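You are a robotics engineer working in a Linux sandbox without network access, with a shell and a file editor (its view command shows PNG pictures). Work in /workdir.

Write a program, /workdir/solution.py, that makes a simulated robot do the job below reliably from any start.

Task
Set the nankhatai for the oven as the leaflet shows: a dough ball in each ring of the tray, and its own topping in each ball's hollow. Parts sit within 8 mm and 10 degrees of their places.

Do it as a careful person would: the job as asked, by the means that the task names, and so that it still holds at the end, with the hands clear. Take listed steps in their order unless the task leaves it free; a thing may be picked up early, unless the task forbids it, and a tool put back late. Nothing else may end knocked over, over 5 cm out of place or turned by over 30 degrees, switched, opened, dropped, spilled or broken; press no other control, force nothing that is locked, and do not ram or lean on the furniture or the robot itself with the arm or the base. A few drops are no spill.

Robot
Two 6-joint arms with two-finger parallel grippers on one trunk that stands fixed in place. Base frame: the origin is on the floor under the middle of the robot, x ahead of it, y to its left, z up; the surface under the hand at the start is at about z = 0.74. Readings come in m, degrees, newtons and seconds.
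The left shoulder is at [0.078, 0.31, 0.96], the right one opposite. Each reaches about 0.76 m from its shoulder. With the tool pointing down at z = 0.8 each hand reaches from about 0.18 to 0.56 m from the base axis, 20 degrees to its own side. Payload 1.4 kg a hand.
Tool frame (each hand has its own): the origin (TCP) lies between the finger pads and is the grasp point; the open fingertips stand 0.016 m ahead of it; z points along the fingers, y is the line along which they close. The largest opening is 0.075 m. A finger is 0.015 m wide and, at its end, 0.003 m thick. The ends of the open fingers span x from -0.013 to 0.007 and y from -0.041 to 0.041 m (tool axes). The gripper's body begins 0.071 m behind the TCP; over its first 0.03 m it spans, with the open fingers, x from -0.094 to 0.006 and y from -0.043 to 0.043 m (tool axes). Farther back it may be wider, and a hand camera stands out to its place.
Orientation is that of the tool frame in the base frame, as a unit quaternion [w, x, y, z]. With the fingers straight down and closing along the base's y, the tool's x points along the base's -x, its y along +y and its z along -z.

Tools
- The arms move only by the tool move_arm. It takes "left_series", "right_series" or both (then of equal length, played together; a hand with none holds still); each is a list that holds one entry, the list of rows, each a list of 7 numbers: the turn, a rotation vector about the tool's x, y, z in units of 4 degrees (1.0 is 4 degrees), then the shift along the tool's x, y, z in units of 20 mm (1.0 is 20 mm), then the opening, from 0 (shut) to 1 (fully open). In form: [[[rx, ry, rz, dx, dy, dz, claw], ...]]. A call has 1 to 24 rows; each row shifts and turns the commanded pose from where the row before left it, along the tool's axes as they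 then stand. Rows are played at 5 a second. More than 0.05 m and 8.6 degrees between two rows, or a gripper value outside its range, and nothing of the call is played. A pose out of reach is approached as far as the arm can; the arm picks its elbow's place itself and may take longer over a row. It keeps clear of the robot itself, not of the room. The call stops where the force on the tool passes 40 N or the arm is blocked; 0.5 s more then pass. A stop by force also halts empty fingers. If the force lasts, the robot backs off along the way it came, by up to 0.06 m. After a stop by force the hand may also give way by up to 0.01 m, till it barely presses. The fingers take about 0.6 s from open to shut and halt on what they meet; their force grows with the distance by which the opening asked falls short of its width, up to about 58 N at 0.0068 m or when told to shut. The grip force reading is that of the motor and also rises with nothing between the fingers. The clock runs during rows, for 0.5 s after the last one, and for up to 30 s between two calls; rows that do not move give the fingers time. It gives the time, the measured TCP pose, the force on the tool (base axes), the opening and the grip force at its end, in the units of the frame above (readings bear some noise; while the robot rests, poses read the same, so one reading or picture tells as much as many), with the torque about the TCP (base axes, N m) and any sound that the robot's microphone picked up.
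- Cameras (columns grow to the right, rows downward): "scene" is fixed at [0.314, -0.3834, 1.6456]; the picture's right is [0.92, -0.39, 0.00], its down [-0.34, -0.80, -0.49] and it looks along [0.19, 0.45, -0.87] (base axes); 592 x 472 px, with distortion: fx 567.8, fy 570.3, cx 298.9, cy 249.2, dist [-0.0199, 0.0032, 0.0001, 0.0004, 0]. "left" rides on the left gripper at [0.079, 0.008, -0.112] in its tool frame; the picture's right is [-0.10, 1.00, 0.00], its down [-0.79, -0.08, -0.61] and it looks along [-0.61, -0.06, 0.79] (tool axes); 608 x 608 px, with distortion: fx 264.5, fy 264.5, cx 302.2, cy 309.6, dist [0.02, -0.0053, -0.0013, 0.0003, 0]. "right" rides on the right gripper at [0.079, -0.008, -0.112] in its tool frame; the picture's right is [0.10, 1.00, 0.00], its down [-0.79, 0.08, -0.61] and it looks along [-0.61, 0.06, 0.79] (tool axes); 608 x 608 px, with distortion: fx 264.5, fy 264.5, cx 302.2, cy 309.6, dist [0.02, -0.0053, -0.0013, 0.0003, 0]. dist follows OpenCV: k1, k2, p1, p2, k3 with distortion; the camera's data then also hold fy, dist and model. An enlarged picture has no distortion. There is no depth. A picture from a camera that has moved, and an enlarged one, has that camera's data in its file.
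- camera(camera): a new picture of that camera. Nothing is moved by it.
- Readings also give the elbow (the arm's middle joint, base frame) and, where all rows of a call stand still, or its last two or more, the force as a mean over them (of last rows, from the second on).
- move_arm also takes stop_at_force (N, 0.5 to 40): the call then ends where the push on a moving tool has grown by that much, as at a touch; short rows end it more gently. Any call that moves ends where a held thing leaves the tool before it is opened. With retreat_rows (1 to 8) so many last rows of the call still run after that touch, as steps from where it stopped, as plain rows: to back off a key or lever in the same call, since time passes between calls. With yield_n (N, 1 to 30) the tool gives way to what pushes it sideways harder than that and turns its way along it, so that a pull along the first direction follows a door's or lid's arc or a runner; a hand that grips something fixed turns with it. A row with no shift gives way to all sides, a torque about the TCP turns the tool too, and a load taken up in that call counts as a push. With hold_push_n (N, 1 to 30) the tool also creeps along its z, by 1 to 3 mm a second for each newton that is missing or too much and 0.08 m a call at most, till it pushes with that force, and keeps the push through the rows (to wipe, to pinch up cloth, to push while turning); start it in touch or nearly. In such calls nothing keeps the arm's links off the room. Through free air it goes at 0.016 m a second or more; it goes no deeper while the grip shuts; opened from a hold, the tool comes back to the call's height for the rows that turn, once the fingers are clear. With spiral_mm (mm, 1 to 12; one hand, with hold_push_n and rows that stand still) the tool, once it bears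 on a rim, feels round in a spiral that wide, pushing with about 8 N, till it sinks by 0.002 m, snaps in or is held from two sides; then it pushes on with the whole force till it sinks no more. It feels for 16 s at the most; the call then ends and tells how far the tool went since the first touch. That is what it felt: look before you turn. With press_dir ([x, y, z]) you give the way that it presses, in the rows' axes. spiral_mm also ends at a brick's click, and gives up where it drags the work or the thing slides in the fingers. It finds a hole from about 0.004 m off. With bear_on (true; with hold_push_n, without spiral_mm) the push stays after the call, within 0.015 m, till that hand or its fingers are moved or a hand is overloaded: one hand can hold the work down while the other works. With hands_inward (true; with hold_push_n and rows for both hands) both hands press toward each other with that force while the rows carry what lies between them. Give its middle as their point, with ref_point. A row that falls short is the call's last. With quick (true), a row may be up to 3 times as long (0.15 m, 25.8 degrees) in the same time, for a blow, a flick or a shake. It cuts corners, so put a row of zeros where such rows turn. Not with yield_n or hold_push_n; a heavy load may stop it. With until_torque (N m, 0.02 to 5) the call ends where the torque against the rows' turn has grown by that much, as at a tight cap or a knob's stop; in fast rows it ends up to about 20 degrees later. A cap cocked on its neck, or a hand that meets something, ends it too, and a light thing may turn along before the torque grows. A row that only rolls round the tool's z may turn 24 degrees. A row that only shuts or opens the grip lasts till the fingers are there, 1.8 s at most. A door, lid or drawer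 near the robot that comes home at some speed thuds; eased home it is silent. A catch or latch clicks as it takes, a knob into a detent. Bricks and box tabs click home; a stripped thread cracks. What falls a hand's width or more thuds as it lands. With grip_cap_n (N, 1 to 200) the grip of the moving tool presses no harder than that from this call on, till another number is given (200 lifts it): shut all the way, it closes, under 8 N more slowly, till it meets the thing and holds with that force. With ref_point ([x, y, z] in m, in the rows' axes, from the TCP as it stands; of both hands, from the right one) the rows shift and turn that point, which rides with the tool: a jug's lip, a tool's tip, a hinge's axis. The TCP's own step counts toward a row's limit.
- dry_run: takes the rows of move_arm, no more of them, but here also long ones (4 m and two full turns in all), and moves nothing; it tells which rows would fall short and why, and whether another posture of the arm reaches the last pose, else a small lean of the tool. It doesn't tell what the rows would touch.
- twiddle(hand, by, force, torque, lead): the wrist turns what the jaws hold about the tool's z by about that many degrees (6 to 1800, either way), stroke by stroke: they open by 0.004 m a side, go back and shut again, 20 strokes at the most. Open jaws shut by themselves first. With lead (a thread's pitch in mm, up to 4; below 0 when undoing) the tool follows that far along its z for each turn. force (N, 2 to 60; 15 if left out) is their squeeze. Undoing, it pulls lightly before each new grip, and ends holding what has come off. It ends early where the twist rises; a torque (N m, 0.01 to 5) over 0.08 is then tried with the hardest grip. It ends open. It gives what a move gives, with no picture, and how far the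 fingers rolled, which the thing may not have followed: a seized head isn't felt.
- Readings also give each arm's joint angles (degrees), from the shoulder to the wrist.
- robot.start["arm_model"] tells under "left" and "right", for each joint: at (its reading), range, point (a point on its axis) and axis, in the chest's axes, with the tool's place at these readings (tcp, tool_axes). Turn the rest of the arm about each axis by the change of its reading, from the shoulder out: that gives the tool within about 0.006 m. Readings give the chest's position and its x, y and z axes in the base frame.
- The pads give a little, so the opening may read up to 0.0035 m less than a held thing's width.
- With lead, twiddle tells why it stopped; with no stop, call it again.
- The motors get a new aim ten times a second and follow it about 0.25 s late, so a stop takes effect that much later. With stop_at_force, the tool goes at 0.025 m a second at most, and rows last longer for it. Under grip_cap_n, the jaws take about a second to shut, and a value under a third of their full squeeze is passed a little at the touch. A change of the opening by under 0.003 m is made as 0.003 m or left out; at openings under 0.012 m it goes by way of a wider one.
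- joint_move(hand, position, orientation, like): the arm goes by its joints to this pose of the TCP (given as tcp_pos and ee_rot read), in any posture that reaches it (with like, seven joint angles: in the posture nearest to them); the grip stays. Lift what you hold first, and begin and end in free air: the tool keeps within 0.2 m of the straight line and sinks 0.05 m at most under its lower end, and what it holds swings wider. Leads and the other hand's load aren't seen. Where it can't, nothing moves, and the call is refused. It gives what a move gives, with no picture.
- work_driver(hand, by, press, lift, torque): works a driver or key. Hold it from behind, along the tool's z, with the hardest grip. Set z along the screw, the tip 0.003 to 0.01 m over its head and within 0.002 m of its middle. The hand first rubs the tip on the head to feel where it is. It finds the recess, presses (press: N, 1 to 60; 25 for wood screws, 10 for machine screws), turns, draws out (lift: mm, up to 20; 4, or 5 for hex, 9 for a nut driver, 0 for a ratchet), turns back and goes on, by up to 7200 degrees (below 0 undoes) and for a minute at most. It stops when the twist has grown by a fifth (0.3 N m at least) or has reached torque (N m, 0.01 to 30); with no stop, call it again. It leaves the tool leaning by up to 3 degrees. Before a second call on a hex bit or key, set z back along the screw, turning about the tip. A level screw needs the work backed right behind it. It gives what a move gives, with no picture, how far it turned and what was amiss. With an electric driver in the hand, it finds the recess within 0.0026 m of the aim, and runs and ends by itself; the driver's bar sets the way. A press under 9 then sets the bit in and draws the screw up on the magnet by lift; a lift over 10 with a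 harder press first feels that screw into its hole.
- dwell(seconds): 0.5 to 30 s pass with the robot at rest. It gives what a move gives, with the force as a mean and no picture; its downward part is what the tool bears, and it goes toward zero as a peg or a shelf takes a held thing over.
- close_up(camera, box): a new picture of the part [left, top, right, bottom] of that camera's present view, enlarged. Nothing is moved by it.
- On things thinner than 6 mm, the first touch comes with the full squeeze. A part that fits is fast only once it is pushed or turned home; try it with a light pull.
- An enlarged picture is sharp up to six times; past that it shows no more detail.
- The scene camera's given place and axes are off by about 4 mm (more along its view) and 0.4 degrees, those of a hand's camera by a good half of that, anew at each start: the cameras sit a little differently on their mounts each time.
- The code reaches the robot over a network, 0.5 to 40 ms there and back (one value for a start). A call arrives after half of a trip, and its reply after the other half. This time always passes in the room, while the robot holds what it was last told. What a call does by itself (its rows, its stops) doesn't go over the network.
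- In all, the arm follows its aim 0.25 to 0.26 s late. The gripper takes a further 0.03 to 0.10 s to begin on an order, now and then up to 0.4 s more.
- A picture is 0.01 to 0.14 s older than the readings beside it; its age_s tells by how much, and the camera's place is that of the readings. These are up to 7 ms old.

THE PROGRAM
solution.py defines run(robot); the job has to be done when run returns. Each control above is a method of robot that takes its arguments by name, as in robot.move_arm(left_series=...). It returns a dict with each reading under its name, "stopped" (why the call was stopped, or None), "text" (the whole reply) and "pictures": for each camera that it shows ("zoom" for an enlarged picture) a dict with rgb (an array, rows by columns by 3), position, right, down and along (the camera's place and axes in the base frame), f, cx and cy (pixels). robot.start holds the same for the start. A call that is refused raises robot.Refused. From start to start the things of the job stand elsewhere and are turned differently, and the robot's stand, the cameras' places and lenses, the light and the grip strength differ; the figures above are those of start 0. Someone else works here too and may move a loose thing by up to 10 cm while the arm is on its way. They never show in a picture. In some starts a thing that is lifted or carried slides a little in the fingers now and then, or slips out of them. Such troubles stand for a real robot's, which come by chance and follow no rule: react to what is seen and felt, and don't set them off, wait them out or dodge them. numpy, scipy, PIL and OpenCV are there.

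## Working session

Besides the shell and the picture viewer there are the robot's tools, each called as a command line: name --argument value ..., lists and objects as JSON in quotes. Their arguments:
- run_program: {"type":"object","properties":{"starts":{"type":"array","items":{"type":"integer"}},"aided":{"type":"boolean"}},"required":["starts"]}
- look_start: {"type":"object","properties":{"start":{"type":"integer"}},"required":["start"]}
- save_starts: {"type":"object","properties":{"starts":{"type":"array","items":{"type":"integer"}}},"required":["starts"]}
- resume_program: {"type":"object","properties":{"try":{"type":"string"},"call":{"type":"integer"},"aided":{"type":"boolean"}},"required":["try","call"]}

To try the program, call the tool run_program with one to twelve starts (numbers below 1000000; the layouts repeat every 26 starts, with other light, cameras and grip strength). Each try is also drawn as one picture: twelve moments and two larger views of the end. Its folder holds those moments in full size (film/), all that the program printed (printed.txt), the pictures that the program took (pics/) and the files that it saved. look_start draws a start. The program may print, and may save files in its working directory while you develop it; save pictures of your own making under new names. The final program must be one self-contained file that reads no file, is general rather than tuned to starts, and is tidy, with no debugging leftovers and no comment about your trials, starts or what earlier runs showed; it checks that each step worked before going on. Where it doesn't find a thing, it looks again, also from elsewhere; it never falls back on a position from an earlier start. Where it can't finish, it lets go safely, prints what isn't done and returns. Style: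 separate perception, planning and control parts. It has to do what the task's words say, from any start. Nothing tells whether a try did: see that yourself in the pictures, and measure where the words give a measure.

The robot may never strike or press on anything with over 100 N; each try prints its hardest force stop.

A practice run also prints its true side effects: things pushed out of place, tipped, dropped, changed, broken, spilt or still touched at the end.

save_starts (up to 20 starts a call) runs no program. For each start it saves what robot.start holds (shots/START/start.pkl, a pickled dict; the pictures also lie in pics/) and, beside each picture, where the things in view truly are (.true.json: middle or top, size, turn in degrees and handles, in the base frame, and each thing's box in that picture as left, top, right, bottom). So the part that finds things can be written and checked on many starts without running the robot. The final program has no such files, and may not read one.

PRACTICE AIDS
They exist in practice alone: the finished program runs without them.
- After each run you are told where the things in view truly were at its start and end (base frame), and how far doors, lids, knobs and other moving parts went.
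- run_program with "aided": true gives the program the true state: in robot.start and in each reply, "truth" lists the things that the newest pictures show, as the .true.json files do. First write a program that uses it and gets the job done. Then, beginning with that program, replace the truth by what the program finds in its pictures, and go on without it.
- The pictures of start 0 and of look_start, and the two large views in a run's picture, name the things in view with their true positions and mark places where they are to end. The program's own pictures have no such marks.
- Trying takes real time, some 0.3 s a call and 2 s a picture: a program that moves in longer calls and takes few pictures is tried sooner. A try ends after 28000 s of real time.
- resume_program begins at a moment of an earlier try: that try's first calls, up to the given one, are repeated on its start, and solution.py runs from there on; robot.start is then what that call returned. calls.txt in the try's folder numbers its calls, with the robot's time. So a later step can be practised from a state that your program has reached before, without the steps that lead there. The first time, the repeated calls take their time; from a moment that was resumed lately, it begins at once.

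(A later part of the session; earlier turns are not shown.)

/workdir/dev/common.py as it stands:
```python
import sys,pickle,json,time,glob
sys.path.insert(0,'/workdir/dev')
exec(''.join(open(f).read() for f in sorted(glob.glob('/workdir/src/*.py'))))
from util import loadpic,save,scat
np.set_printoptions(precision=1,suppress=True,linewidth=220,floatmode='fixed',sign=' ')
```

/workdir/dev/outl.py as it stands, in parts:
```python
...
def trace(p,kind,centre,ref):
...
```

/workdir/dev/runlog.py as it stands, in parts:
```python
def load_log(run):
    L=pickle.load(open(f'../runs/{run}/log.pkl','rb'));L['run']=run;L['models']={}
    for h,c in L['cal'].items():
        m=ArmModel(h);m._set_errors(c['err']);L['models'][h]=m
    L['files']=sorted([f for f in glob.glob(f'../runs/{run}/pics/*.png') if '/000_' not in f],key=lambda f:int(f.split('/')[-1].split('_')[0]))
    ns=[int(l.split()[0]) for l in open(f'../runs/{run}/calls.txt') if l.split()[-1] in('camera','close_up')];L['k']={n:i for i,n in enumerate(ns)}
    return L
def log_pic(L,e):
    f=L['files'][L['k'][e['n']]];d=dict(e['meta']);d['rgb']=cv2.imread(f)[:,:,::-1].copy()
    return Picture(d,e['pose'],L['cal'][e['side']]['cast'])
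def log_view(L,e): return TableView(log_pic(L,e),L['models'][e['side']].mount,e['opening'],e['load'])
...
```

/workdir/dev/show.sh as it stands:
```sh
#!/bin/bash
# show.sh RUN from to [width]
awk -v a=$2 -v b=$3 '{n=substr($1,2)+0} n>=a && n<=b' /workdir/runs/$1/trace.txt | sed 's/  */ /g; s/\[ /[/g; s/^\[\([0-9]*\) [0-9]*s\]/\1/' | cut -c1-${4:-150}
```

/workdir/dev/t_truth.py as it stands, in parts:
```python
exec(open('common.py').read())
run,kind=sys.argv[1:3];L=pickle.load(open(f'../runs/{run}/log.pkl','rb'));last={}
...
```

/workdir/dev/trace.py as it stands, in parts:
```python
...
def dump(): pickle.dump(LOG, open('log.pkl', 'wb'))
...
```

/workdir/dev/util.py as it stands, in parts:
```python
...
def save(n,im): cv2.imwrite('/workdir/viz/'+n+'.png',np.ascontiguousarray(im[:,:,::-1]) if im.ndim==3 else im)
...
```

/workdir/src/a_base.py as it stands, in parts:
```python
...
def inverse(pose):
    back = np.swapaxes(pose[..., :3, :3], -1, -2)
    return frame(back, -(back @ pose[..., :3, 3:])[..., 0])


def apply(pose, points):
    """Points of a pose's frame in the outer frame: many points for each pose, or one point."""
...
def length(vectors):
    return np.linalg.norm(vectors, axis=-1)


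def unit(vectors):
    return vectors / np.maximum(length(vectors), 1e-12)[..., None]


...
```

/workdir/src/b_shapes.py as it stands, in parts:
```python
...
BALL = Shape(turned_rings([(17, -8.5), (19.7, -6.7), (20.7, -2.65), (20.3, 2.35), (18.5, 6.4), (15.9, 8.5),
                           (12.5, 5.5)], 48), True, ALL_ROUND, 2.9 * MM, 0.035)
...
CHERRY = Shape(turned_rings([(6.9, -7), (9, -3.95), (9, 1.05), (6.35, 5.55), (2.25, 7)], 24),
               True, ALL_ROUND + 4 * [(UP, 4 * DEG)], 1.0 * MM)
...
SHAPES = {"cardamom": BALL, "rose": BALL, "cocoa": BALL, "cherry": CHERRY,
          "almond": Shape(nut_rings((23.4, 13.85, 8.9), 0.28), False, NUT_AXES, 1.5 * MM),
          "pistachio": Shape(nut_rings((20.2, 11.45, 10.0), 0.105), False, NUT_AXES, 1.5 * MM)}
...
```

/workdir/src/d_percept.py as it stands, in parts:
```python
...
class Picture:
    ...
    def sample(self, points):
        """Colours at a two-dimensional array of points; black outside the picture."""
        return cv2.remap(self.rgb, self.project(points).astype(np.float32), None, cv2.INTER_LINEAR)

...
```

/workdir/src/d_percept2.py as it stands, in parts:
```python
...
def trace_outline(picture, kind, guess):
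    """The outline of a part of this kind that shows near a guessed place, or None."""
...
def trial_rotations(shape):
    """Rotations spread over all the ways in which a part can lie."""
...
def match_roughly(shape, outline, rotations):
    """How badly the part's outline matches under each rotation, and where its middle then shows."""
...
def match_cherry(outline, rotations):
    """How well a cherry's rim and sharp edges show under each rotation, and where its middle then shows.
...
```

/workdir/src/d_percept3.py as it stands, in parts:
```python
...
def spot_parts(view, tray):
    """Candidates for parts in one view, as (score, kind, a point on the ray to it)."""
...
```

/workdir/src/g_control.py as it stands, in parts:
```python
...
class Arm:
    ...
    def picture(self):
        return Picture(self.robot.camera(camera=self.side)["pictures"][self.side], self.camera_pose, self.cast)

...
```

View /workdir/viz/a.png

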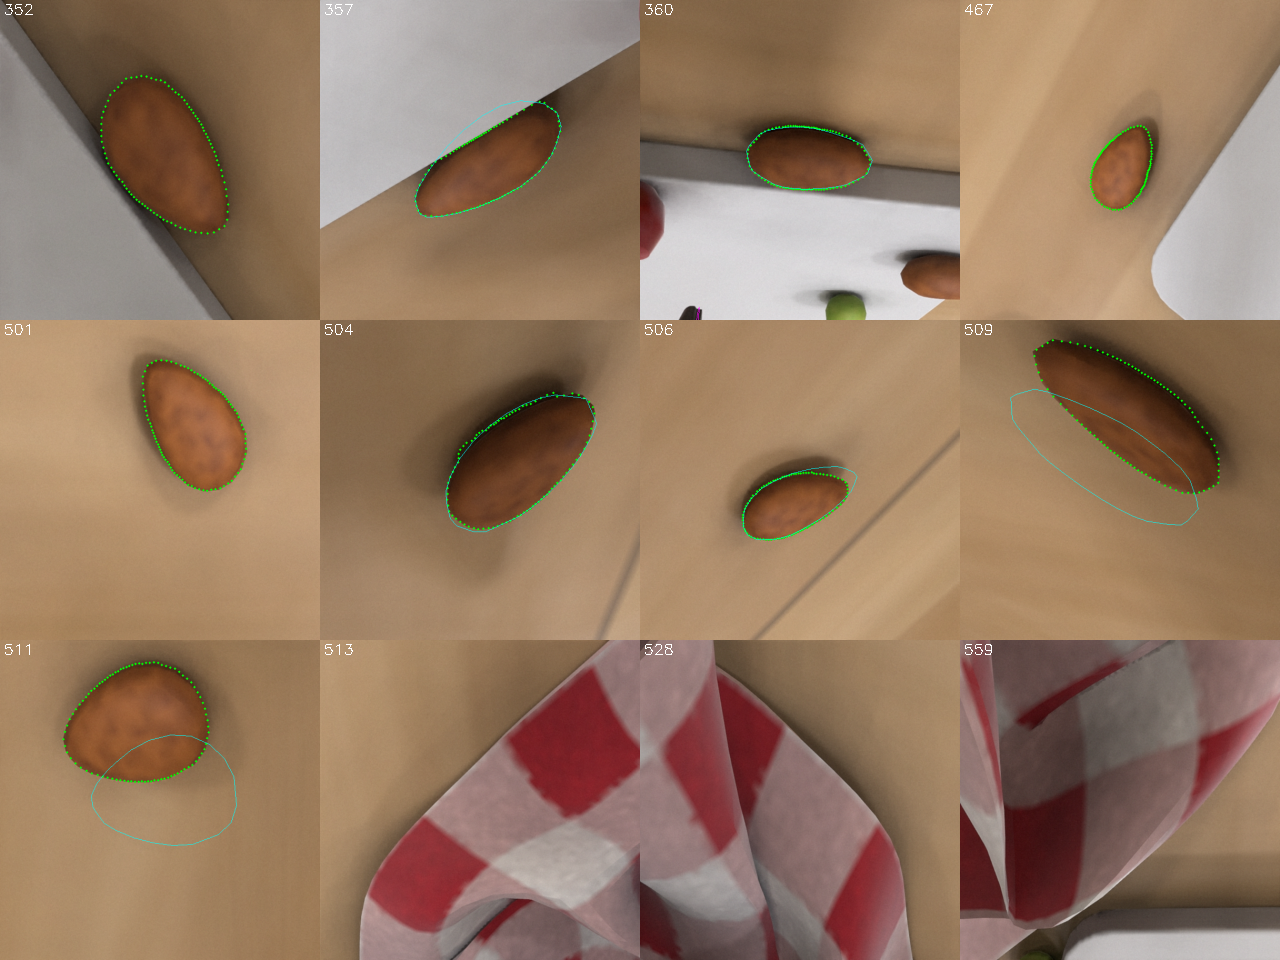

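```bash
cd /workdir; dev/show.sh 023_start11 1 2000 140 | grep -vE 'settle True|hold \[|slip stop|observe|opening|remeasure.*ok|no outline|ring [0-9]$|calibrated' | grep -vE 'inspect.*MIRAGE' | sed 's/| err/|/; s/true //' | awk 'NR>18' | head -100
```

```text
273 inspect cocoa [519.0 405.6 756.5] t0 yaw-1 67 | [72.6 136.5 4.5] t0 dyaw 0 
273 PLAN cocoa left w41.4 gap9.0 y-69 p2 r-0 r0.06 -> ring 7 [447.1 184.0 752.5] t0 yaw-46 y-113 p2 r-0 drop 0.8 risk 0.07 1.4s
303 inspect cocoa [633.4 554.2 756.5] t0 yaw12 75 | [2.6 -2.3 0.5] t0 dyaw 0 
303 PLAN cocoa left w41.4 gap9.0 y42 p43 r-0 r0.19 -> ring 8 [446.0 98.9 752.5] t0 yaw-31 y-1 p43 r-0 drop 0.8 risk 0.29 1.5s
316 hold LOST [0.0 0.0 0.0] [0.0 0.0 0.0] BAD,BAD w38.2/1.4N t53 | [1.0 0.8 0.4] t52 dyaw 0
318 hold LOST [0.0 0.0 0.0] [0.0 0.0 0.0] BAD,BAD w38.2/1.1N t53 | [0.3 0.5 0.7] t52 dyaw 0
320 TRANSFER FAILED
323 inspect cocoa [633.4 554.2 756.5] GONE | [187.6 284.7 4.5] t0 dyaw 0
345 survey False [[192.0, 191.0], [228.0, 229.0]] almo(515,-115)0.99 almo(449,-24)0.97 almo(560,-146)0.96 pist(461,-184)0.96 pist(561,-62)0.
401 survey True [[191.0, 192.0], [228.0, 229.0]] almo(515,-115)0.99 almo(449,-24)0.97 almo(560,-146)0.96 pist(461,-184)0.96 pist(561,-62)0.9
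406 inspect almond [448.6 -23.9 752.5] t0 yaw110 28 | [-1.3 0.3 0.5] t0 dyaw -0 
406 PLAN almond left w13.8 gap9.0 y-70 p13 r-0 r0.20 -> ring 0 [584.1 268.1 762.5] t4 yaw-91 y89 p17 r-2 drop 2.2 risk 0.60 1.2s
444 inspect almond [515.6 -115.6 752.5] t0 yaw27 21 | [-1.7 0.3 0.5] t0 dyaw -0 
444 PLAN almond right w13.8 gap9.0 y27 p20 r0 r0.17 -> ring None [330.0 -0.0 744.5] t0 yaw30 y30 p20 r0 drop 0.8 risk 0.86 2.1s
464 inspect almond [329.3 -2.7 744.5] t0 yaw29 12 | [-0.6 2.0 0.5] t0 dyaw -1 
464 PLAN almond left w13.8 gap9.0 y-150 p-6 r0 r0.13 -> ring 1 [582.2 181.5 762.5] t4 yaw-91 y90 p-8 r-3 drop 3.0 risk 0.41 0.6s
498 inspect almond [561.6 -148.1 752.5] t0 yaw-84 15 | [-0.8 -0.3 0.5] t0 dyaw 0 
498 PLAN almond right w23.4 gap4.5 y6 p50 r0 r0.51 -> ring 2 [582.9 98.4 762.5] t2 yaw-91 y-1 p52 r0 drop 3.1 risk 0.99 2.5s
529 inspect cherry [571.4 20.8 747.0] t180 yaw165 58 | [-2.3 1.5 0.0] t180 dyaw 0 
529 PLAN cherry right w18.0 gap6.0 y60 p45 r0 r0.39 -> ring None [360.0 -180.0 749.0] t96 yaw166 y75 p-40 r-7 drop 1.1 risk 5.06 2.8s
553 inspect cherry [360.1 -180.7 749.1] t89 yaw-106 14 | [-2.4 -0.2 0.1] t90 dyaw 0 
553 PLAN cherry right w17.8 gap6.0 y-105 p-35 r-8 r0.20 -> ring 5 [513.1 97.6 765.0] t0 yaw44 y37 p54 r-1 drop 4.6 risk 0.61 1.2s
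585 inspect cherry [395.6 -97.2 747.0] t180 yaw165 62 | [-2.6 1.2 0.0] t180 dyaw 0 
585 PLAN cherry right w18.0 gap4.5 y90 p49 r0 r0.27 -> ring None [300.0 60.0 749.0] t94 yaw55 y-34 p-37 r6 drop 1.2 risk 4.85 3.7s
587 remeasure cherry CHANGED BAD | [-2.6 1.2 0.0] t180 dyaw 0
588 TRANSFER FAILED
593 inspect cherry [395.9 -97.3 747.0] t180 yaw165 45 | [-2.3 1.1 0.0] t180 dyaw 0 
593 PLAN cherry left w17.8 gap6.0 y-21 p47 r1 r0.26 -> ring None [330.0 360.0 749.0] t93 yaw-46 y78 p-40 r-3 drop 0.8 risk 4.83 3.7s
604 hold LOST [0.0 0.0 0.0] [0.0 0.0 0.0] w16.6/0.0N t122 | [-125.3 245.8 51.3] t0 dyaw 0
606 hold LOST [0.0 0.0 0.0] [0.0 0.0 0.0] w16.6/0.1N t123 | [-124.3 245.8 58.9] t0 dyaw 0
608 TRANSFER FAILED
614 inspect cherry [397.5 -101.8 747.6] t6 yaw-170 11 | [-0.7 -0.4 0.6] t179 dyaw 0 
614 PLAN cherry left w17.8 gap9.0 y-163 p-9 r1 r0.11 -> ring 3 [515.2 269.5 765.0] t0 yaw-121 y-113 p-4 r0 drop 2.7 risk 0.22 1.5s
631 hold LOST [0.0 0.0 0.0] [0.0 0.0 0.0] w17.0/0.0N t4 | [-34.8 110.3 53.0] t0 dyaw 0
633 hold LOST [0.0 0.0 0.0] [0.0 0.0 0.0] w17.0/0.1N t4 | [-32.7 109.9 61.7] t0 dyaw 0
635 TRANSFER FAILED
645 inspect cherry [396.6 -94.2 749.3] t25 yaw63 8,5,11 | [-1.6 1.2 2.3] t156 dyaw 0 
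645 PLAN cherry left w17.8 gap9.0 y-137 p21 r9 r0.16 -> ring 3 [515.2 269.5 765.0] t0 yaw89 y-113 p-3 r-0 drop 1.8 risk 0.20 1.7s
649 remeasure cherry CHANGED BAD | [-1.6 1.2 2.3] t156 dyaw 0
650 TRANSFER FAILED
663 inspect cherry [397.2 -96.7 748.5] t14 yaw-25 4,4,8,1 | [-1.0 -1.3 1.5] t156 dyaw 0 
663 PLAN cherry left w17.8 gap6.0 y-168 p-29 r-9 r0.23 -> ring 3 [515.2 269.5 765.0] t0 yaw-106 y112 p-40 r-1 drop 1.7 risk 0.31 1.5s
700 inspect cherry [513.5 270.1 765.2] t174 yaw-25 8,9,12 | [1.7 2.0 1.2] t179 dyaw 0 PLACE off [-1.7 0.6 0.2] turn 174.4 ring None
705 inspect cherry [490.8 6.9 747.0] t0 yaw0 43 | [-2.0 0.9 0.0] t0 dyaw 0 
705 PLAN cherry left w18.0 gap9.0 y-90 p21 r-0 r0.25 -> ring 4 [515.0 183.4 765.0] t0 yaw74 y-16 p21 r-0 drop 1.9 risk 0.32 1.6s
727 PLAN cherry left w17.8 gap9.0 y-47 p50 r-2 r0.22 -> ring None [360.0 480.0 749.0] t94 yaw168 y87 p-31 r4 drop 0.8 risk 4.91 1.7s
738 hold LOST [0.0 0.0 0.0] [0.0 0.0 0.0] w16.0/0.1N t124 | [-102.0 165.5 68.4] t157 dyaw 0
740 hold LOST [0.0 0.0 0.0] [0.0 0.0 0.0] w16.0/0.0N t124 | [-101.8 165.7 76.2] t157 dyaw 0
742 TRANSFER FAILED
753 inspect cherry [507.2 271.6 765.4] t163 yaw-157 3,1,2,4 | [-1.7 1.6 1.4] t157 dyaw 0 PLACE off [-8.1 2.1 0.4] turn 162.6 ring N
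753 PLAN cherry left w18.0 gap4.5 y81 p-45 r-16 r0.50 -> ring None [480.0 390.0 757.6] t79 yaw179 y95 p47 r-0 drop 1.8 risk 5.11 1.4s
763 settle False calls 8 miss [0.6 -0.2 2.9] rot [0.4 -0.8 -0.1] elbow 69 F [-3.6, -1.0, 6.3]
764 TRANSFER FAILED
771 inspect cherry [506.9 270.1 765.4] t163 yaw-157 0,11 | [-1.9 0.1 1.4] t157 dyaw 0 PLACE off [-8.3 0.6 0.4] turn 162.6 ring None
771 PLAN cherry left w18.0 gap6.0 y67 p-36 r-11 r0.43 -> ring None [300.0 330.0 749.0] t93 yaw180 y88 p39 r-3 drop 0.8 risk 5.07 2.7s
780 hold LOST [0.0 0.0 0.0] [0.0 0.0 0.0] w17.0/0.0N t147 | [-142.7 34.0 36.2] t157 dyaw 0
782 hold LOST [0.0 0.0 0.0] [0.0 0.0 0.0] w17.0/0.2N t147 | [-143.4 33.6 43.0] t157 dyaw 0
784 TRANSFER FAILED
795 inspect cherry [510.0 269.0 766.0] t150 yaw-168 5,3,2,7 | [1.1 -1.1 2.0] t157 dyaw 0 PLACE off [-5.2 -0.5 1.0] turn 149.8 ring 
795 PLAN cherry left w18.0 gap6.0 y39 p-10 r-15 r0.33 -> ring None [300.0 450.0 749.0] t98 yaw-150 y109 p46 r6 drop 1.0 risk 5.17 2.6s
797 remeasure cherry CHANGED BAD | [1.1 -1.1 2.0] t157 dyaw 0
798 TRANSFER FAILED
803 inspect cherry [508.7 270.1 765.4] t161 yaw-177 13 | [-0.1 0.1 1.4] t157 dyaw 0 PLACE off [-6.5 0.6 0.4] turn 160.9 ring None
824 survey False [[192.0, 191.0], [228.0, 230.0]] pist(461,-184)0.96 pist(561,-62)0.94 pist(604,-170)0.87 card(584,268)0.91 card(582,181)0.9
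881 survey True [[191.0, 192.0], [228.0, 228.0]] pist(461,-184)0.96 pist(561,-62)0.94 pist(604,-170)0.87 card(584,268)0.91 card(582,181)0.92
886 inspect pistachio [461.5 -185.4 753.0] t0 yaw49 12 | [-145.1 -15.2 0.0] t0 dyaw -81 
886 PLAN pistachio right w11.4 gap9.0 y49 p2 r0 r0.09 -> ring None [330.0 -90.0 745.0] t0 yaw15 y15 p2 r0 drop 0.8 risk 0.50 2.5s
908 inspect pistachio [329.5 -93.0 745.0] t0 yaw16 15 | [-276.7 77.7 -8.0] t0 dyaw -115 
908 PLAN pistachio left w11.4 gap9.0 y-164 p-3 r-0 r0.11 -> ring 7 [446.0 184.7 763.0] t0 yaw-91 y90 p-3 r-0 drop 1.9 risk 0.16 1.8s
933 settle False calls 8 miss [4.0 -2.0 4.0] rot [-0.6 -0.8 0.1] elbow 100 F [-3.2, 0.3, 9.3]
953 inspect pistachio [447.4 184.3 765.1] GONE | [-157.7 354.5 12.1] t0 dyaw 139
960 inspect pistachio [561.1 -60.7 753.0] t0 yaw-23 6,47 | [-44.9 109.0 0.0] t0 dyaw -154 
960 PLAN pistachio left w11.4 gap9.0 y-23 p39 r-0 r0.24 -> ring 6 [448.4 269.4 763.0] t0 yaw-91 y-91 p39 r-0 drop 1.4 risk 0.36 1.2s
970 settle False calls 8 miss [-2.4 1.8 -1.2] rot [0.1 0.4 -0.1] elbow 58 F [-3.6, 2.6, 1.8]
971 TRANSFER FAILED
978 inspect pistachio [560.5 -60.6 753.0] t0 yaw-24 10,26 | [-45.5 109.2 0.0] t0 dyaw -154 
978 PLAN pistachio left w11.4 gap6.0 y-24 p39 r0 r0.27 -> ring 6 [448.4 269.4 763.0] t0 yaw-91 y-91 p39 r0 drop 1.4 risk 0.39 0.8s
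991 hold LOST [0.0 0.0 0.0] [0.0 0.0 0.0] w10.3/0.1N t45 | [-96.7 427.3 51.3] t0 dyaw -110
993 hold LOST [0.0 0.0 0.0] [0.0 0.0 0.0] w10.3/0.1N t45 | [-93.3 428.2 62.5] t0 dyaw -109
995 TRANSFER FAILED
1004 inspect pistachio [561.5 -59.7 753.0] t0 yaw-22 8,22 | [-44.6 110.1 0.0] t0 dyaw -152 
1004 PLAN pistachio left w11.4 gap9.0 y-22 p38 r-1 r0.26 -> ring 6 [448.4 269.4 763.0] t0 yaw-91 y-91 p38 r-1 drop 1.4 risk 0.37 1.9s
1035 inspect pistachio [444.9 273.5 763.9] t43 yaw-83 26 | [-159.9 443.7 10.9] t0 dyaw 147 PLACE off [-3.5 4.1 0.9] turn 43.3 ring 
1035 PLAN pistachio left w20.2 gap4.5 y7 p44 r2 r0.59 -> ring 6 [448.4 269.4 763.0] t0 yaw-91 y-1 p1 r-0 drop 1.1 risk 0.61 1.1s
1060 inspect pistachio [440.3 267.3 763.7] t111 yaw82 21 | [-164.5 437.5 10.7] t0 dyaw -48 PLACE off [-8.1 -2.1 0.7] turn 175.9 rin
1060 PLAN pistachio left w20.2 gap6.0 y-8 p44 r0 r0.69 -> ring None [330.0 450.0 745.9] t28 yaw-160 y110 p-38 r3 drop 2.7 risk 2.67 3.8s
1060 TWIST -83 ('left', 'y-1 p-1 r0', 'y-61 p-1 r0', 'risk 0.05')
1065 hold LOST [0.0 0.0 0.0] [0.0 0.0 0.0] BAD,BAD w37.2/1.2N t0 | [1.1 -0.4 0.8] t0 dyaw 0
1087 inspect pistachio [443.5 275.9 763.8] t78 yaw-156 BAD7,BAD56,5,8 | [-161.3 446.1 10.8] t0 dyaw 74 PLACE off [-3.9 4.5 0.8] tur
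1094 inspect pistachio [604.4 -169.9 753.0] t0 yaw130 13 | [-2.1 -0.3 0.0] t0 dyaw -0 
1094 PLAN pistachio right w11.4 gap9.0 y-50 p45 r0 r0.30 -> ring 7 [446.0 184.7 763.0] t4 yaw-91 y89 p45 r-4 drop 5.4 risk 0.86 1.2s
1116 inspect pistachio [445.7 185.7 769.1] GONE | [8.5 29.9 20.1] t0 dyaw -126
1121 inspect pistachio [437.6 155.6 749.0] t0 yaw36 12 | [0.3 -0.2 0.0] t0 dyaw 0 
1121 PLAN NONE pistachio
1121 CLEAR pistachio [472.5 152.0 749.0] False
1126 inspect pistachio [471.4 152.0 749.1] t94 yaw-8 30 | [34.1 -3.9 0.1] t0 dyaw -43 
1126 PLAN pistachio left w11.4 gap3.0 y-137 p4 r0 r0.68 -> ring 7 [446.0 184.7 763.0] t3 yaw-91 y97 p3 r-2 drop 6.2 risk 1.23 2.0s
1150 inspect pistachio [445.6 185.0 769.7] GONE | [27.4 7.2 20.7] t0 dyaw -127
1150 PLAN pistachio left w20.2 gap4.5 y-101 p27 r-5 r0.87 -> ring None [330.0 240.0 745.9] t26 yaw-174 y97 p-42 r1 drop 2.8 risk 2.72 3.3s
1153 remeasure pistachio CHANGED | [53.1 -25.9 0.1] t0 dyaw -44
```

```bash
cd /workdir; f() { dev/show.sh 023_start$1 $2 $3 150 | grep -vE 'settle True|hold \[|slip stop|observe|remeasure.*ok|no outline|ring [0-9]$|calibrated|opening [2-9][0-9]' | grep -vE 'inspect.*MIRAGE' | sed 's/| err/|/; s/true //'; }; f 3 330 2000 | grep -vE 'almond' | head -75; echo; grep -B4 -A3 -E 'STOPPED' runs/023_start18/trace.txt | cut -c1-200
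```

```text
334 inspect cocoa [407.2 413.4 753.4] t18 yaw42 61 | [0.0 0.3 0.4] t18 dyaw 0 
334 PLAN cocoa left w41.4 gap9.0 y-12 p2 r4 r0.04 -> ring 8 [477.3 31.7 752.5] t0 yaw136 y83 p-16 r-0 drop 0.8 risk 0.07 1.0s
350 hold LOST [0.0 0.0 0.0] [0.0 0.0 0.0] BAD,BAD w38.2/0.5N t0 | [0.3 0.2 0.2] t1 dyaw 0
357 TRANSFER FAILED
362 inspect cocoa [405.1 414.9 753.0] t17 yaw-41 56 | [-0.1 0.8 0.0] t17 dyaw 0 
362 PLAN cocoa left w41.4 gap9.0 y-2 p4 r1 r0.04 -> ring 8 [477.3 31.7 752.5] t0 yaw-179 y-142 p-12 r0 drop 0.9 risk 0.07 1.1s
367 hold LOST [0.0 0.0 0.0] [0.0 0.0 0.0] BAD,BAD w38.2/1.3N t17 | [-0.5 0.5 -0.2] t17 dyaw 0
394 opening 12.3 -> 12.2 calls 1 1.6s grip 46.1
454 opening 12.3 -> 13.0 calls 1 0.9s grip 6.2
511 opening 12.3 -> 13.0 calls 1 0.9s grip 4.8
572 inspect cherry [643.9 -292.8 746.2] t91 yaw82 6,1,BAD7,BAD0 | [211.2 -35.1 -0.8] t0 dyaw 0 
572 PLAN NONE cherry
587 PLAN NONE cherry
587 CLEAR cherry [661.3 -293.7 747.0] False
599 inspect cherry [672.4 -286.8 736.9] t88 yaw-41 6,BAD7,BAD3,BAD4 | [239.7 -29.0 -10.1] t0 dyaw 0 
599 PLAN NONE cherry
599 CLEAR cherry [672.4 -286.8 736.9] True
599 PLAN NONE cherry
599 PLAN NONE cherry
615 PLAN NONE cherry
615 CLEAR cherry [659.8 -281.4 747.0] False
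627 inspect cherry [659.8 -281.4 747.0] GONE 3 | [227.1 -23.6 0.0] t0 dyaw 0
637 inspect cherry [604.5 -365.8 747.0] GONE 2,BAD3 | [172.1 -108.3 0.0] t0 dyaw 0
642 inspect cherry [525.8 -70.5 755.0] t0 yaw0 60 | [1.4 0.8 0.0] t0 dyaw 0 
642 PLAN cherry right w17.8 gap9.0 y23 p35 r-0 r0.14 -> ring 5 [546.0 33.3 765.0] t0 yaw16 y38 p35 r-0 drop 3.0 risk 0.34 3.0s
649 opening 16.8 -> 16.6 calls 1 1.7s grip 0.0
654 hold LOST [0.0 0.0 0.0] [0.0 0.0 0.0] w16.6/0.0N t47 | [-85.9 84.8 78.4] t0 dyaw 0
656 hold LOST [0.0 0.0 0.0] [0.0 0.0 0.0] w16.6/0.0N t48 | [-87.1 83.7 85.4] t0 dyaw 0
658 TRANSFER FAILED
669 inspect cherry [525.4 -69.4 755.0] t0 yaw138 2,3,5,7 | [-0.1 0.9 0.0] t0 dyaw 0 
669 PLAN cherry left w17.8 gap9.0 y-20 p34 r0 r0.18 -> ring 3 [543.8 203.3 765.0] t0 yaw151 y-7 p34 r0 drop 3.0 risk 0.36 3.2s
681 opening 16.6 -> 16.9 calls 1 0.9s grip 0.1
686 hold LOST [0.0 0.0 0.0] [0.0 0.0 0.0] w16.9/0.0N t29 | [2.8 200.1 103.5] t113 dyaw 0
688 hold LOST [0.0 0.0 0.0] [0.0 0.0 0.0] w16.9/0.1N t29 | [3.2 200.1 113.0] t113 dyaw 0
690 TRANSFER FAILED
693 inspect cherry [525.4 -69.4 755.0] GONE | [-4.1 -25.1 8.0] t113 dyaw 0
700 inspect cherry [428.5 -204.3 755.0] t0 yaw0 50 | [0.5 0.6 0.0] t0 dyaw 0 
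700 PLAN cherry right w17.8 gap9.0 y68 p36 r-0 r0.15 -> ring 5 [546.0 33.3 765.0] t0 yaw-29 y39 p36 r-0 drop 3.0 risk 0.35 2.2s
705 opening 16.4 -> 16.6 calls 1 1.0s grip 3.4
729 inspect cherry [434.4 -256.7 746.4] t0 yaw0 74 | [1.6 0.3 -0.6] t0 dyaw 0 
729 PLAN cherry right w17.8 gap9.0 y67 p44 r0 r0.24 -> ring 4 [544.1 118.2 765.0] t0 yaw-29 y38 p44 r0 drop 2.3 risk 0.45 2.0s
734 opening 16.4 -> 15.8 calls 1 1.0s grip 7.9
765 inspect cherry [531.1 -42.3 748.4] t119 yaw-80 16 | [1.5 2.0 1.4] t113 dyaw 0 
765 PLAN cherry left w17.8 gap4.5 y-77 p42 r7 r0.37 -> ring None [480.0 450.0 757.7] t36 yaw-56 y115 p-42 r1 drop 0.8 risk 2.18 4.1s
767 remeasure cherry CHANGED BAD | [1.5 2.0 1.4] t113 dyaw 0
768 TRANSFER FAILED
777 inspect cherry [529.4 -42.2 748.4] t119 yaw-80 6,5,12 | [-0.2 2.1 1.4] t113 dyaw 0 
777 PLAN cherry left w18.0 gap6.0 y-73 p40 r13 r0.29 -> ring None [510.0 390.0 757.7] t38 yaw-48 y111 p-42 r-3 drop 1.5 risk 2.19 2.9s
779 remeasure cherry CHANGED BAD | [-0.2 2.1 1.4] t113 dyaw 0
780 TRANSFER FAILED
787 inspect cherry [529.4 -41.5 748.6] t115 yaw-83 3,25 | [-0.2 2.8 1.6] t113 dyaw 0 
787 PLAN cherry left w17.8 gap6.0 y-80 p37 r7 r0.21 -> ring None [360.0 420.0 749.8] t39 yaw114 y-72 p-39 r4 drop 0.8 risk 2.05 4.1s
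789 remeasure cherry CHANGED BAD | [-0.2 2.8 1.6] t113 dyaw 0
790 TRANSFER FAILED
801 inspect cherry [529.7 -44.8 748.6] t114 yaw172 1,3,8,1 | [0.1 -0.5 1.6] t113 dyaw 0 
801 PLAN cherry right w18.0 gap3.0 y-8 p25 r0 r1.07 -> ring None [360.0 -180.0 749.0] t91 yaw-8 y102 p49 r-2 drop 0.8 risk 5.72 2.6s
805 remeasure cherry CHANGED BAD | [0.1 -0.5 1.6] t113 dyaw 0
806 TRANSFER FAILED
811 inspect cherry [527.3 -45.2 749.8] t70 yaw-88 11 | [-2.2 -0.9 2.8] t113 dyaw 0 
811 PLAN cherry right w18.0 gap9.0 y92 p40 r-1 r0.18 -> ring None [330.0 30.0 747.0] t0 yaw120 y-59 p-30 r-0 drop 2.1 risk 0.72 4.2s
816 opening 16.6 -> 15.5 calls 1 1.1s grip 6.7
839 inspect cherry [327.5 29.9 747.0] t0 yaw53 1,2,6,8 | [-2.3 -0.6 0.0] t180 dyaw 0 
842 inspect cherry [605.0 -304.7 747.0] GONE | [59.4 -338.1 -17.0] t0 dyaw 0
855 inspect cherry [676.7 -304.4 745.0] t82 yaw-59 2,BAD2 | [131.0 -337.5 -19.0] t0 dyaw 0 
855 PLAN NONE cherry
864 PLAN NONE cherry
897 inspect cherry [584.1 -297.7 749.0] t104 yaw-137 2,14 | [38.4 -331.3 -15.0] t0 dyaw 0 
897 PLAN cherry right w17.8 gap6.0 y49 p-10 r-22 r0.64 -> ring None [330.0 -90.0 749.8] t46 yaw140 y109 p49 r-0 drop 0.8 risk 3.22 3.0s
904 opening 16.4 -> 16.6 calls 1 1.0s grip 0.0
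909 hold LOST [0.0 0.0 0.0] [0.0 0.0 0.0] w16.6/0.1N t111 | [-8.0 -56.2 45.0] t180 dyaw 0
911 hold LOST [0.0 0.0 0.0] [0.0 0.0 0.0] w16.6/0.0N t111 | [-8.1 -55.1 51.7] t180 dyaw 0
913 TRANSFER FAILED
924 inspect cherry [586.8 -299.6 740.6] t139 yaw4 1,2,9,1 | [41.1 -333.1 -23.4] t0 dyaw 0 
924 PLAN NONE cherry
939 PLAN cherry right w17.8 gap6.0 y9 p50 r5 r1.85 -> ring None [360.0 -60.0 749.8] t46 yaw-51 y118 p-44 r0 drop 0.8 risk 4.35 3.0s

[804 1662s] inspect pistachio [ 474.3  154.4  763.0] t0 yaw9 20 | err [-2.0 78.2  1.0] true t0 dyaw 98 PLACE off [ 2.2 -5.2 -0.0] turn 95.7 ring None
[804 1662s] PLAN pistachio left w11.4 gap9.0 y9 p0 r-0 r0.48 -> ring 6 [ 472.1  159.6  763.0] t0 yaw-87 y-87 p0 r-0 drop 0.8 risk 0.50 1.4s
[806 1669s]   remeasure pistachio [ 1.3  1.9  1.2] ok | err [-0.7 80.1  2.2] true t0 dyaw 98
[808 1672s]   settle True calls 2 miss [ 0.4  0.0 -0.2] rot [-0.1  0.2 -0.1] elbow 62 F [0.8, -0.3, 0.6]
[809 1674s] STOPPED stopped in row 1 (left hand): the force on the tool passed its limit at 40 N (the readings are from after the stop); the
[809 1674s]   opening 9.8 -> 9.2 calls 1 1.1s grip 0.1
[810 1676s]   opening 29.5 -> 29.2 calls 1 2.1s grip 0.0
[811 1678s] TRANSFER FAILED
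```

```bash
cd /workdir; dev/show.sh 023_start18 765 850 150 | sed 's/| err/|/; s/true //'; cat runs/02[123]*/trace.txt | grep 'inspect cherry' | grep -vE 'MIRAGE|GONE' | sed 's/  */ /g' | python3 -c "
import sys,re
for l in sys.stdin:
    m=re.search(r'\] t(\d+) yaw\S+ (\S+) \| err \[(.*?)\] true t(\d+)',l)
    if m:
        e=[float(x) for x in m[3].split()]
        if max(map(abs,e))<8 and (int(m[4])>5 or int(m[1])>5): print('%s/%s(%s)'%(m[1],m[4],m[2]),end=' ')
"
```

```text
765 settle True calls 3 miss [-1.2 0.1 -0.4] rot [0.2 0.2 0.0] elbow 65 F [-4.6, 2.6, 0.2]
766 opening 18.7 -> 18.9 calls 1 1.1s grip 0.5
767 hold [-0.3 0.0 -0.3] [1.1 0.6 -1.8] ok w18.9/0.5N t43 | [0.0 -0.3 1.7] t45 dyaw -1
770 observe: gone [] new ['pist(476,162,763)0.95']
771 no outline pistachio [523.7 160.1 831.2]
771 hold LOST [0.0 0.0 0.0] [0.0 0.0 0.0] w18.6/0.1N t47 | [47.4 83.7 69.2] t0 dyaw 36
773 no outline pistachio [521.6 160.7 835.2]
773 hold LOST [0.0 0.0 0.0] [0.0 0.0 0.0] w18.6/0.1N t47 | [45.4 84.4 73.2] t0 dyaw 36
774 opening 27.2 -> 27.6 calls 1 1.3s grip 0.1
775 TRANSFER FAILED
780 inspect pistachio [475.3 160.9 763.9] t43 yaw-77 30 | [-1.0 -1.3 0.9] t41 dyaw -0 PLACE off [3.2 1.2 0.9] turn 44.1 ring None
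780 PLAN pistachio left w20.2 gap9.0 y11 p7 r1 r0.54 -> ring 6 [472.1 159.6 763.0] t0 yaw-87 y1 p50 r1 drop 2.2 risk 0.71 3.4s
782 remeasure pistachio [-0.0 0.6 0.6] ok | [-1.0 -0.7 1.5] t41 dyaw -0
784 settle True calls 2 miss [0.1 -0.0 0.9] rot [-0.1 -0.2 -0.1] elbow 75 F [-3.7, 1.1, 0.2]
785 opening 18.5 -> 18.9 calls 1 0.9s grip 0.0
786 opening 38.2 -> 37.7 calls 1 1.3s grip 0.2
787 TRANSFER FAILED
792 inspect pistachio [475.3 159.9 763.9] t42 yaw-77 35 | [-1.0 83.7 1.9] t0 dyaw 12 PLACE off [3.2 0.3 0.9] turn 43.4 ring None
792 PLAN pistachio left w20.2 gap9.0 y12 p0 r0 r0.48 -> ring 6 [472.1 159.6 763.0] t0 yaw-87 y1 p42 r-1 drop 3.0 risk 0.68 4.5s
794 remeasure pistachio [0.3 1.6 0.6] ok | [-0.6 85.3 2.5] t0 dyaw 12
796 settle True calls 2 miss [-0.5 0.3 -0.4] rot [0.5 0.0 -0.1] elbow 62 F [-3.6, 1.3, -0.2]
797 opening 18.5 -> 18.6 calls 1 1.5s grip 0.2
798 opening 38.2 -> 37.7 calls 1 0.9s grip 0.1
799 TRANSFER FAILED
804 inspect pistachio [474.3 154.4 763.0] t0 yaw9 20 | [-2.0 78.2 1.0] t0 dyaw 98 PLACE off [2.2 -5.2 -0.0] turn 95.7 ring None
804 PLAN pistachio left w11.4 gap9.0 y9 p0 r-0 r0.48 -> ring 6 [472.1 159.6 763.0] t0 yaw-87 y-87 p0 r-0 drop 0.8 risk 0.50 1.4s
806 remeasure pistachio [1.3 1.9 1.2] ok | [-0.7 80.1 2.2] t0 dyaw 98
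808 settle True calls 2 miss [0.4 0.0 -0.2] rot [-0.1 0.2 -0.1] elbow 62 F [0.8, -0.3, 0.6]
809 STOPPED stopped in row 1 (left hand): the force on the tool passed its limit at 40 N (the readings are from after the stop); the
809 opening 9.8 -> 9.2 calls 1 1.1s grip 0.1
810 opening 29.5 -> 29.2 calls 1 2.1s grip 0.0
811 TRANSFER FAILED
816 inspect pistachio [474.2 160.6 763.0] t0 yaw8 24 | [-0.1 1.4 1.0] t0 dyaw -0 PLACE off [2.1 0.9 -0.0] turn 94.8 ring None
816 PLAN pistachio left w11.4 gap3.0 y8 p-9 r0 r0.43 -> ring 6 [472.1 159.6 763.0] t0 yaw-87 y-87 p-9 r0 drop 0.8 risk 0.46 1.8s
818 remeasure pistachio [-0.3 -1.3 0.8] ok | [-0.3 0.1 1.8] t0 dyaw -0
820 settle True calls 2 miss [0.2 0.2 0.2] rot [0.2 -0.0 -0.1] elbow 44 F [-5.5, 1.7, 1.8]
821 opening 9.8 -> 10.1 calls 1 0.9s grip 3.7
822 hold [-0.2 0.2 -0.1] [-0.6 -1.1 -0.1] ok w10.1/3.7N t1 | [-0.5 0.2 1.7] t1 dyaw -0
826 hold [0.1 0.0 0.0] [0.0 -0.1 0.1] ok w10.1/3.9N t18 | [30.6 93.9 82.0] t0 dyaw 91
829 hold [-0.0 0.0 -0.1] [-0.0 -0.0 0.1] ok w10.1/4.0N t0 | [-4.3 82.9 15.5] t0 dyaw 2
831 settle True calls 2 miss [-0.4 0.5 0.8] rot [0.2 -0.0 -0.1] elbow 68 F [-3.5, 4.0, 0.5]
832 opening 18.5 -> 18.2 calls 1 1.3s grip 0.0
838 inspect pistachio [470.2 159.4 763.0] t0 yaw-87 14 | [-6.1 83.2 1.0] t0 dyaw 2 PLACE off [-1.9 -0.2 -0.0] turn 0.3 ring 6
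838 REVIEW
841 remeasure cardamom [-0.1 -0.3 0.0] ok | [0.2 -1.2 0.5] t0 dyaw 0
842 remeasure almond [1.1 -0.3 -0.2] ok | [-0.2 -1.3 0.2] t0 dyaw 0
845 remeasure cardamom [0.0 0.8 0.4] ok | [0.4 0.4 0.9] t0 dyaw 0
846 remeasure almond [1.7 2.4 0.2] ok | [-0.5 0.7 0.7] t0 dyaw -1
849 remeasure cardamom [-0.7 0.0 -0.3] ok | [-0.2 -0.4 0.2] t0 dyaw 0
850 remeasure almond [-0.3 0.7 -0.4] ok | [0.1 -0.1 0.0] t0 dyaw -1
180/180(58) 89/90(14) 180/180(62) 180/180(45) 6/179(11) 25/156(8,5,11) 14/156(4,4,8,1) 174/179(8,9,12) 163/157(3,1,2,4) 163/157(0,11) 150/157(5,3,2,7) 161/157(13) 161/161(51) 88/90(3,25) 92/90(2,20) 92/90(24) 92/90(33) 92/90(15) 89/90(23) 92/90(1,27) 89/90(16) 89/90(26) 92/90(23) 92/90(6,34) 92/90(5,54) 92/90(17) 92/90(6,35) 89/90(13) 92/90(21) 92/90(26) 86/90(15) 92/90(24) 92/90(0,20) 92/90(32) 119/113(16) 119/113(6,5,12) 115/113(3,25) 114/113(1,3,8,1) 70/113(11) 0/180(1,2,6,8) 162/161(31) 159/161(44) 153/157(3,1,4,0) 153/157(2,0,15) 153/157(12) 150/157(5,3,21) 92/90(4,12) 
```

```bash
cd /workdir/dev; grep -n "def band_mean" -A8 ../src/d_percept.py; grep -n "class Grid" -A24 ../src/d_percept.py; cat > t_spot.py <<'E'
exec(open('common.py').read());exec(open('runlog.py').read())
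import re
out=[]
for run in sys.argv[2:]:
    L=load_log(run);tray=L['table'][0];real=[]
    for l in open(f'../runs/{run}/trace.txt'):
        m=re.search(r'inspect (\w+) \[(.*?)\] t\d+ yaw\S+ (\S+)',l)
        if m and 'BAD' not in m[3].split(',')[-1] and int(m[3].split(',')[-1])>(10 if m[1]!='cherry' else 14): real.append((m[1],np.array(m[2].split(),float)/1000))
    for e in L['outl'][::5]:
        for t in e['truth']:
            k=[k for k in SHAPES if k in t['name']]
            if k: real.append((k[0],apply(inverse(L['off']),np.array(t['centre']))))
    for e in L['views']:
        v=log_view(L,e)
        for s,kind,p in spot_parts(v,tray):
            if SHAPES[kind] is BALL: continue
            d=[(length(np.cross(c-v.eye,unit(p-v.eye))),k) for k,c in real]
            ok=any(x<0.008 and k==kind for x,k in d); ball=any(x<0.024 and SHAPES[k] is BALL for x,k in d)
            if ball and not ok: continue
            g=p+np.dstack([*np.meshgrid(*2*[np.linspace(-.03,.03,64)]),np.zeros((64,64))])
            out.append(dict(run=run,n=e['n'],s=s,kind=kind,p=p,ok=ok,im=v.picture.sample(g).astype(np.uint8)))
pickle.dump(out,open(sys.argv[1],'wb'))
E
(time python t_spot.py /tmp/sp1.pkl 023_start1 023_start6 023_start0 023_start7) 2>&1 | tail -3 & python t_spot.py /tmp/sp2.pkl 023_start3 023_start11 023_start2 023_start18; wait
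cat > t_spot2.py <<'E'
exec(open('common.py').read())
out=sum([pickle.load(open(f,'rb')) for f in sys.argv[1:]],[])
for k in ('almond','cherry','pistachio'):
    for ok in (True,False): print(k,ok,np.histogram([o['s'] for o in out if o['kind']==k and o['ok']==ok],[.5,.6,.7,.8,.9,1.1])[0])
F=sorted([o for o in out if not o['ok']],key=lambda o:-o['s']);F=F[:60]+F[60::max(1,len(F[60:])//100)][:100]
T=sorted([o for o in out if o['ok']],key=lambda o:o['s'])[:40]
ims=[]
for o in F+[None]*(-len(F)%20)+T:
    im=np.zeros((64,64,3),np.uint8) if o is None else o['im'].copy()
    if o: cv2.putText(im,'%s%.0f'%(o['kind'][0],o['s']*100),(0,10),0,0.4,(255,255,255),1);cv2.putText(im,'%.0f'%(o['p'][0]*100),(0,62),0,0.35,(0,255,255),1)
    ims.append(im)
while len(ims)%20: ims.append(0*ims[0])
save('a',np.vstack([np.hstack(ims[k:k+20]) for k in range(0,len(ims),20)]))
E
python t_spot2.py /tmp/sp1.pkl /tmp/sp2.pkl
```

```text
64:def band_mean(image, inner, outer):
65-    """The mean of an image over the ring between two radii (pixels) round every pixel."""
66-    steps = np.arange(-int(outer), int(outer) + 1)
67-    radius = np.hypot(steps[:, None], steps)
68-    kernel = ((radius >= inner) & (radius <= outer)).astype(np.float32)
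69-    return cv2.filter2D(image.astype(np.float32), -1, kernel / kernel.sum(), borderType=cv2.BORDER_CONSTANT)
70-
71-
72-def tray_pose(x, y, yaw):
39:class Grid:
40-    """Square cells over a part of the table; rows run along x and columns along y."""
41-
42-    def __init__(self, low, high, cell=MM):
43-        self.low, self.cell = np.array(low, float), cell
44-        self.shape = tuple(np.ceil((np.array(high) - self.low) / cell).astype(int))
45-
46-    def points(self, z):
47-        cells = np.stack(np.indices(self.shape), -1)
48-        return np.dstack([self.place(cells), np.full(self.shape, z)])
49-
50-    def place(self, cells):
51-        return self.low + self.cell * np.asarray(cells)
52-
53-    def cells(self, points):
54-        cells = np.rint((points[..., :2] - self.low) / self.cell).astype(int)
55-        return np.clip(cells[..., 0], 0, self.shape[0] - 1), np.clip(cells[..., 1], 0, self.shape[1] - 1)
56-
57-
58-def disc(radius):
59-    """A round kernel; the radius is in pixels."""
60-    steps = np.arange(-int(radius), int(radius) + 1)
61-    return (np.hypot(steps[:, None], steps) <= radius + 0.01).astype(np.uint8)
62-
63-
real	8m13.360s
user	7m53.482s
sys	0m12.391s
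almond True [   0    0    1   13  641]
almond False [ 697  654  443  130    9]
cherry True [   3   10  166  637    1]
cherry False [ 314  393  416  415    0]
pistachio True [   2    2    9  202  529]
pistachio False [  1   4   2  88  26]
```

View /workdir/viz/a.png

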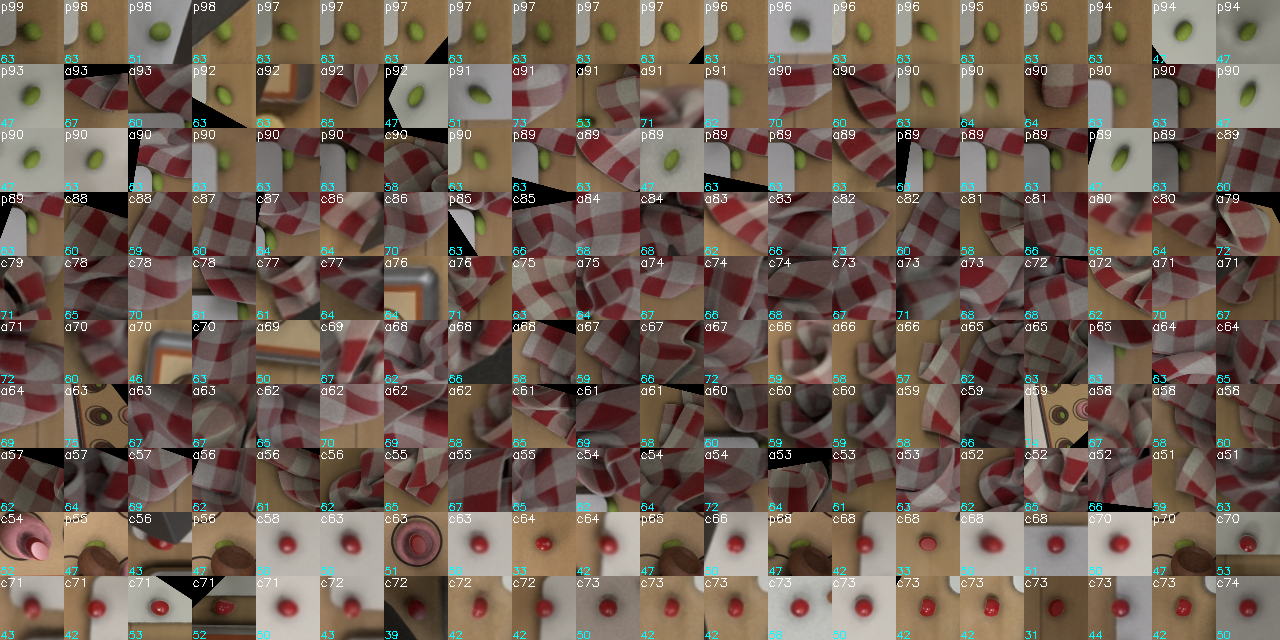

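```bash
cd /workdir/dev; cat > t_cher.py <<'E'
exec(open('common.py').read());exec(open('runlog.py').read())
R=trial_rotations(CHERRY)[::3];rows=[]
for run in sys.argv[1:]:
    L=load_log(run)
    for e in L['outl']:
        if e['kind']!='cherry' or e['held'] or not e['ok']: continue
        o=trace_outline(log_pic(L,e),'cherry',e['guess'])
        if o is None: continue
        cloth=e['guess'][0]>0.57 and e['guess'][1]<-0.27
        c=match_roughly(CHERRY,o,R)[0].min();s=match_cherry(o,R)[0].max()
        r=length(o.points)
        rows.append((cloth,c,s,len(o.points)/90,r.mean()*1000,r.std()*1000))
rows=np.array(rows);np.set_printoptions(precision=2)
for k in (0,1):
    a=rows[rows[:,0]==k,1:];print(k,len(a));print(np.percentile(a,[0,2,10,50,90,98,100],axis=0).T)
pickle.dump(rows,open('/tmp/cher.pkl','wb'))
E
time python t_cher.py 023_start3 023_start2 023_start0 023_start7 023_start11
```

```text
0 270
[[  0.12   0.32   0.50   1.15   2.20   2.85   4.27]
 [  0.06   0.22   0.29   0.49   0.94   1.12   1.35]
 [  0.70   0.80   0.96   1.00   1.00   1.00   1.00]
 [  5.18   6.86   7.36   8.04   8.68   8.85  10.66]
 [  0.25   0.30   0.37   0.66   1.25   1.78   2.42]]
1 63
[[  0.43   0.64   0.92   2.12   3.89   4.80   5.20]
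 [  0.03   0.04   0.14   0.29   0.40   0.45   0.48]
 [  0.49   0.50   0.69   0.94   1.00   1.00   1.00]
 [  3.04   4.28   5.66   8.14   9.99  11.53  11.85]
 [  0.85   0.91   0.99   1.51   2.66   3.26   3.43]]
real	0m38.102s
user	0m33.719s
sys	0m4.363s
```

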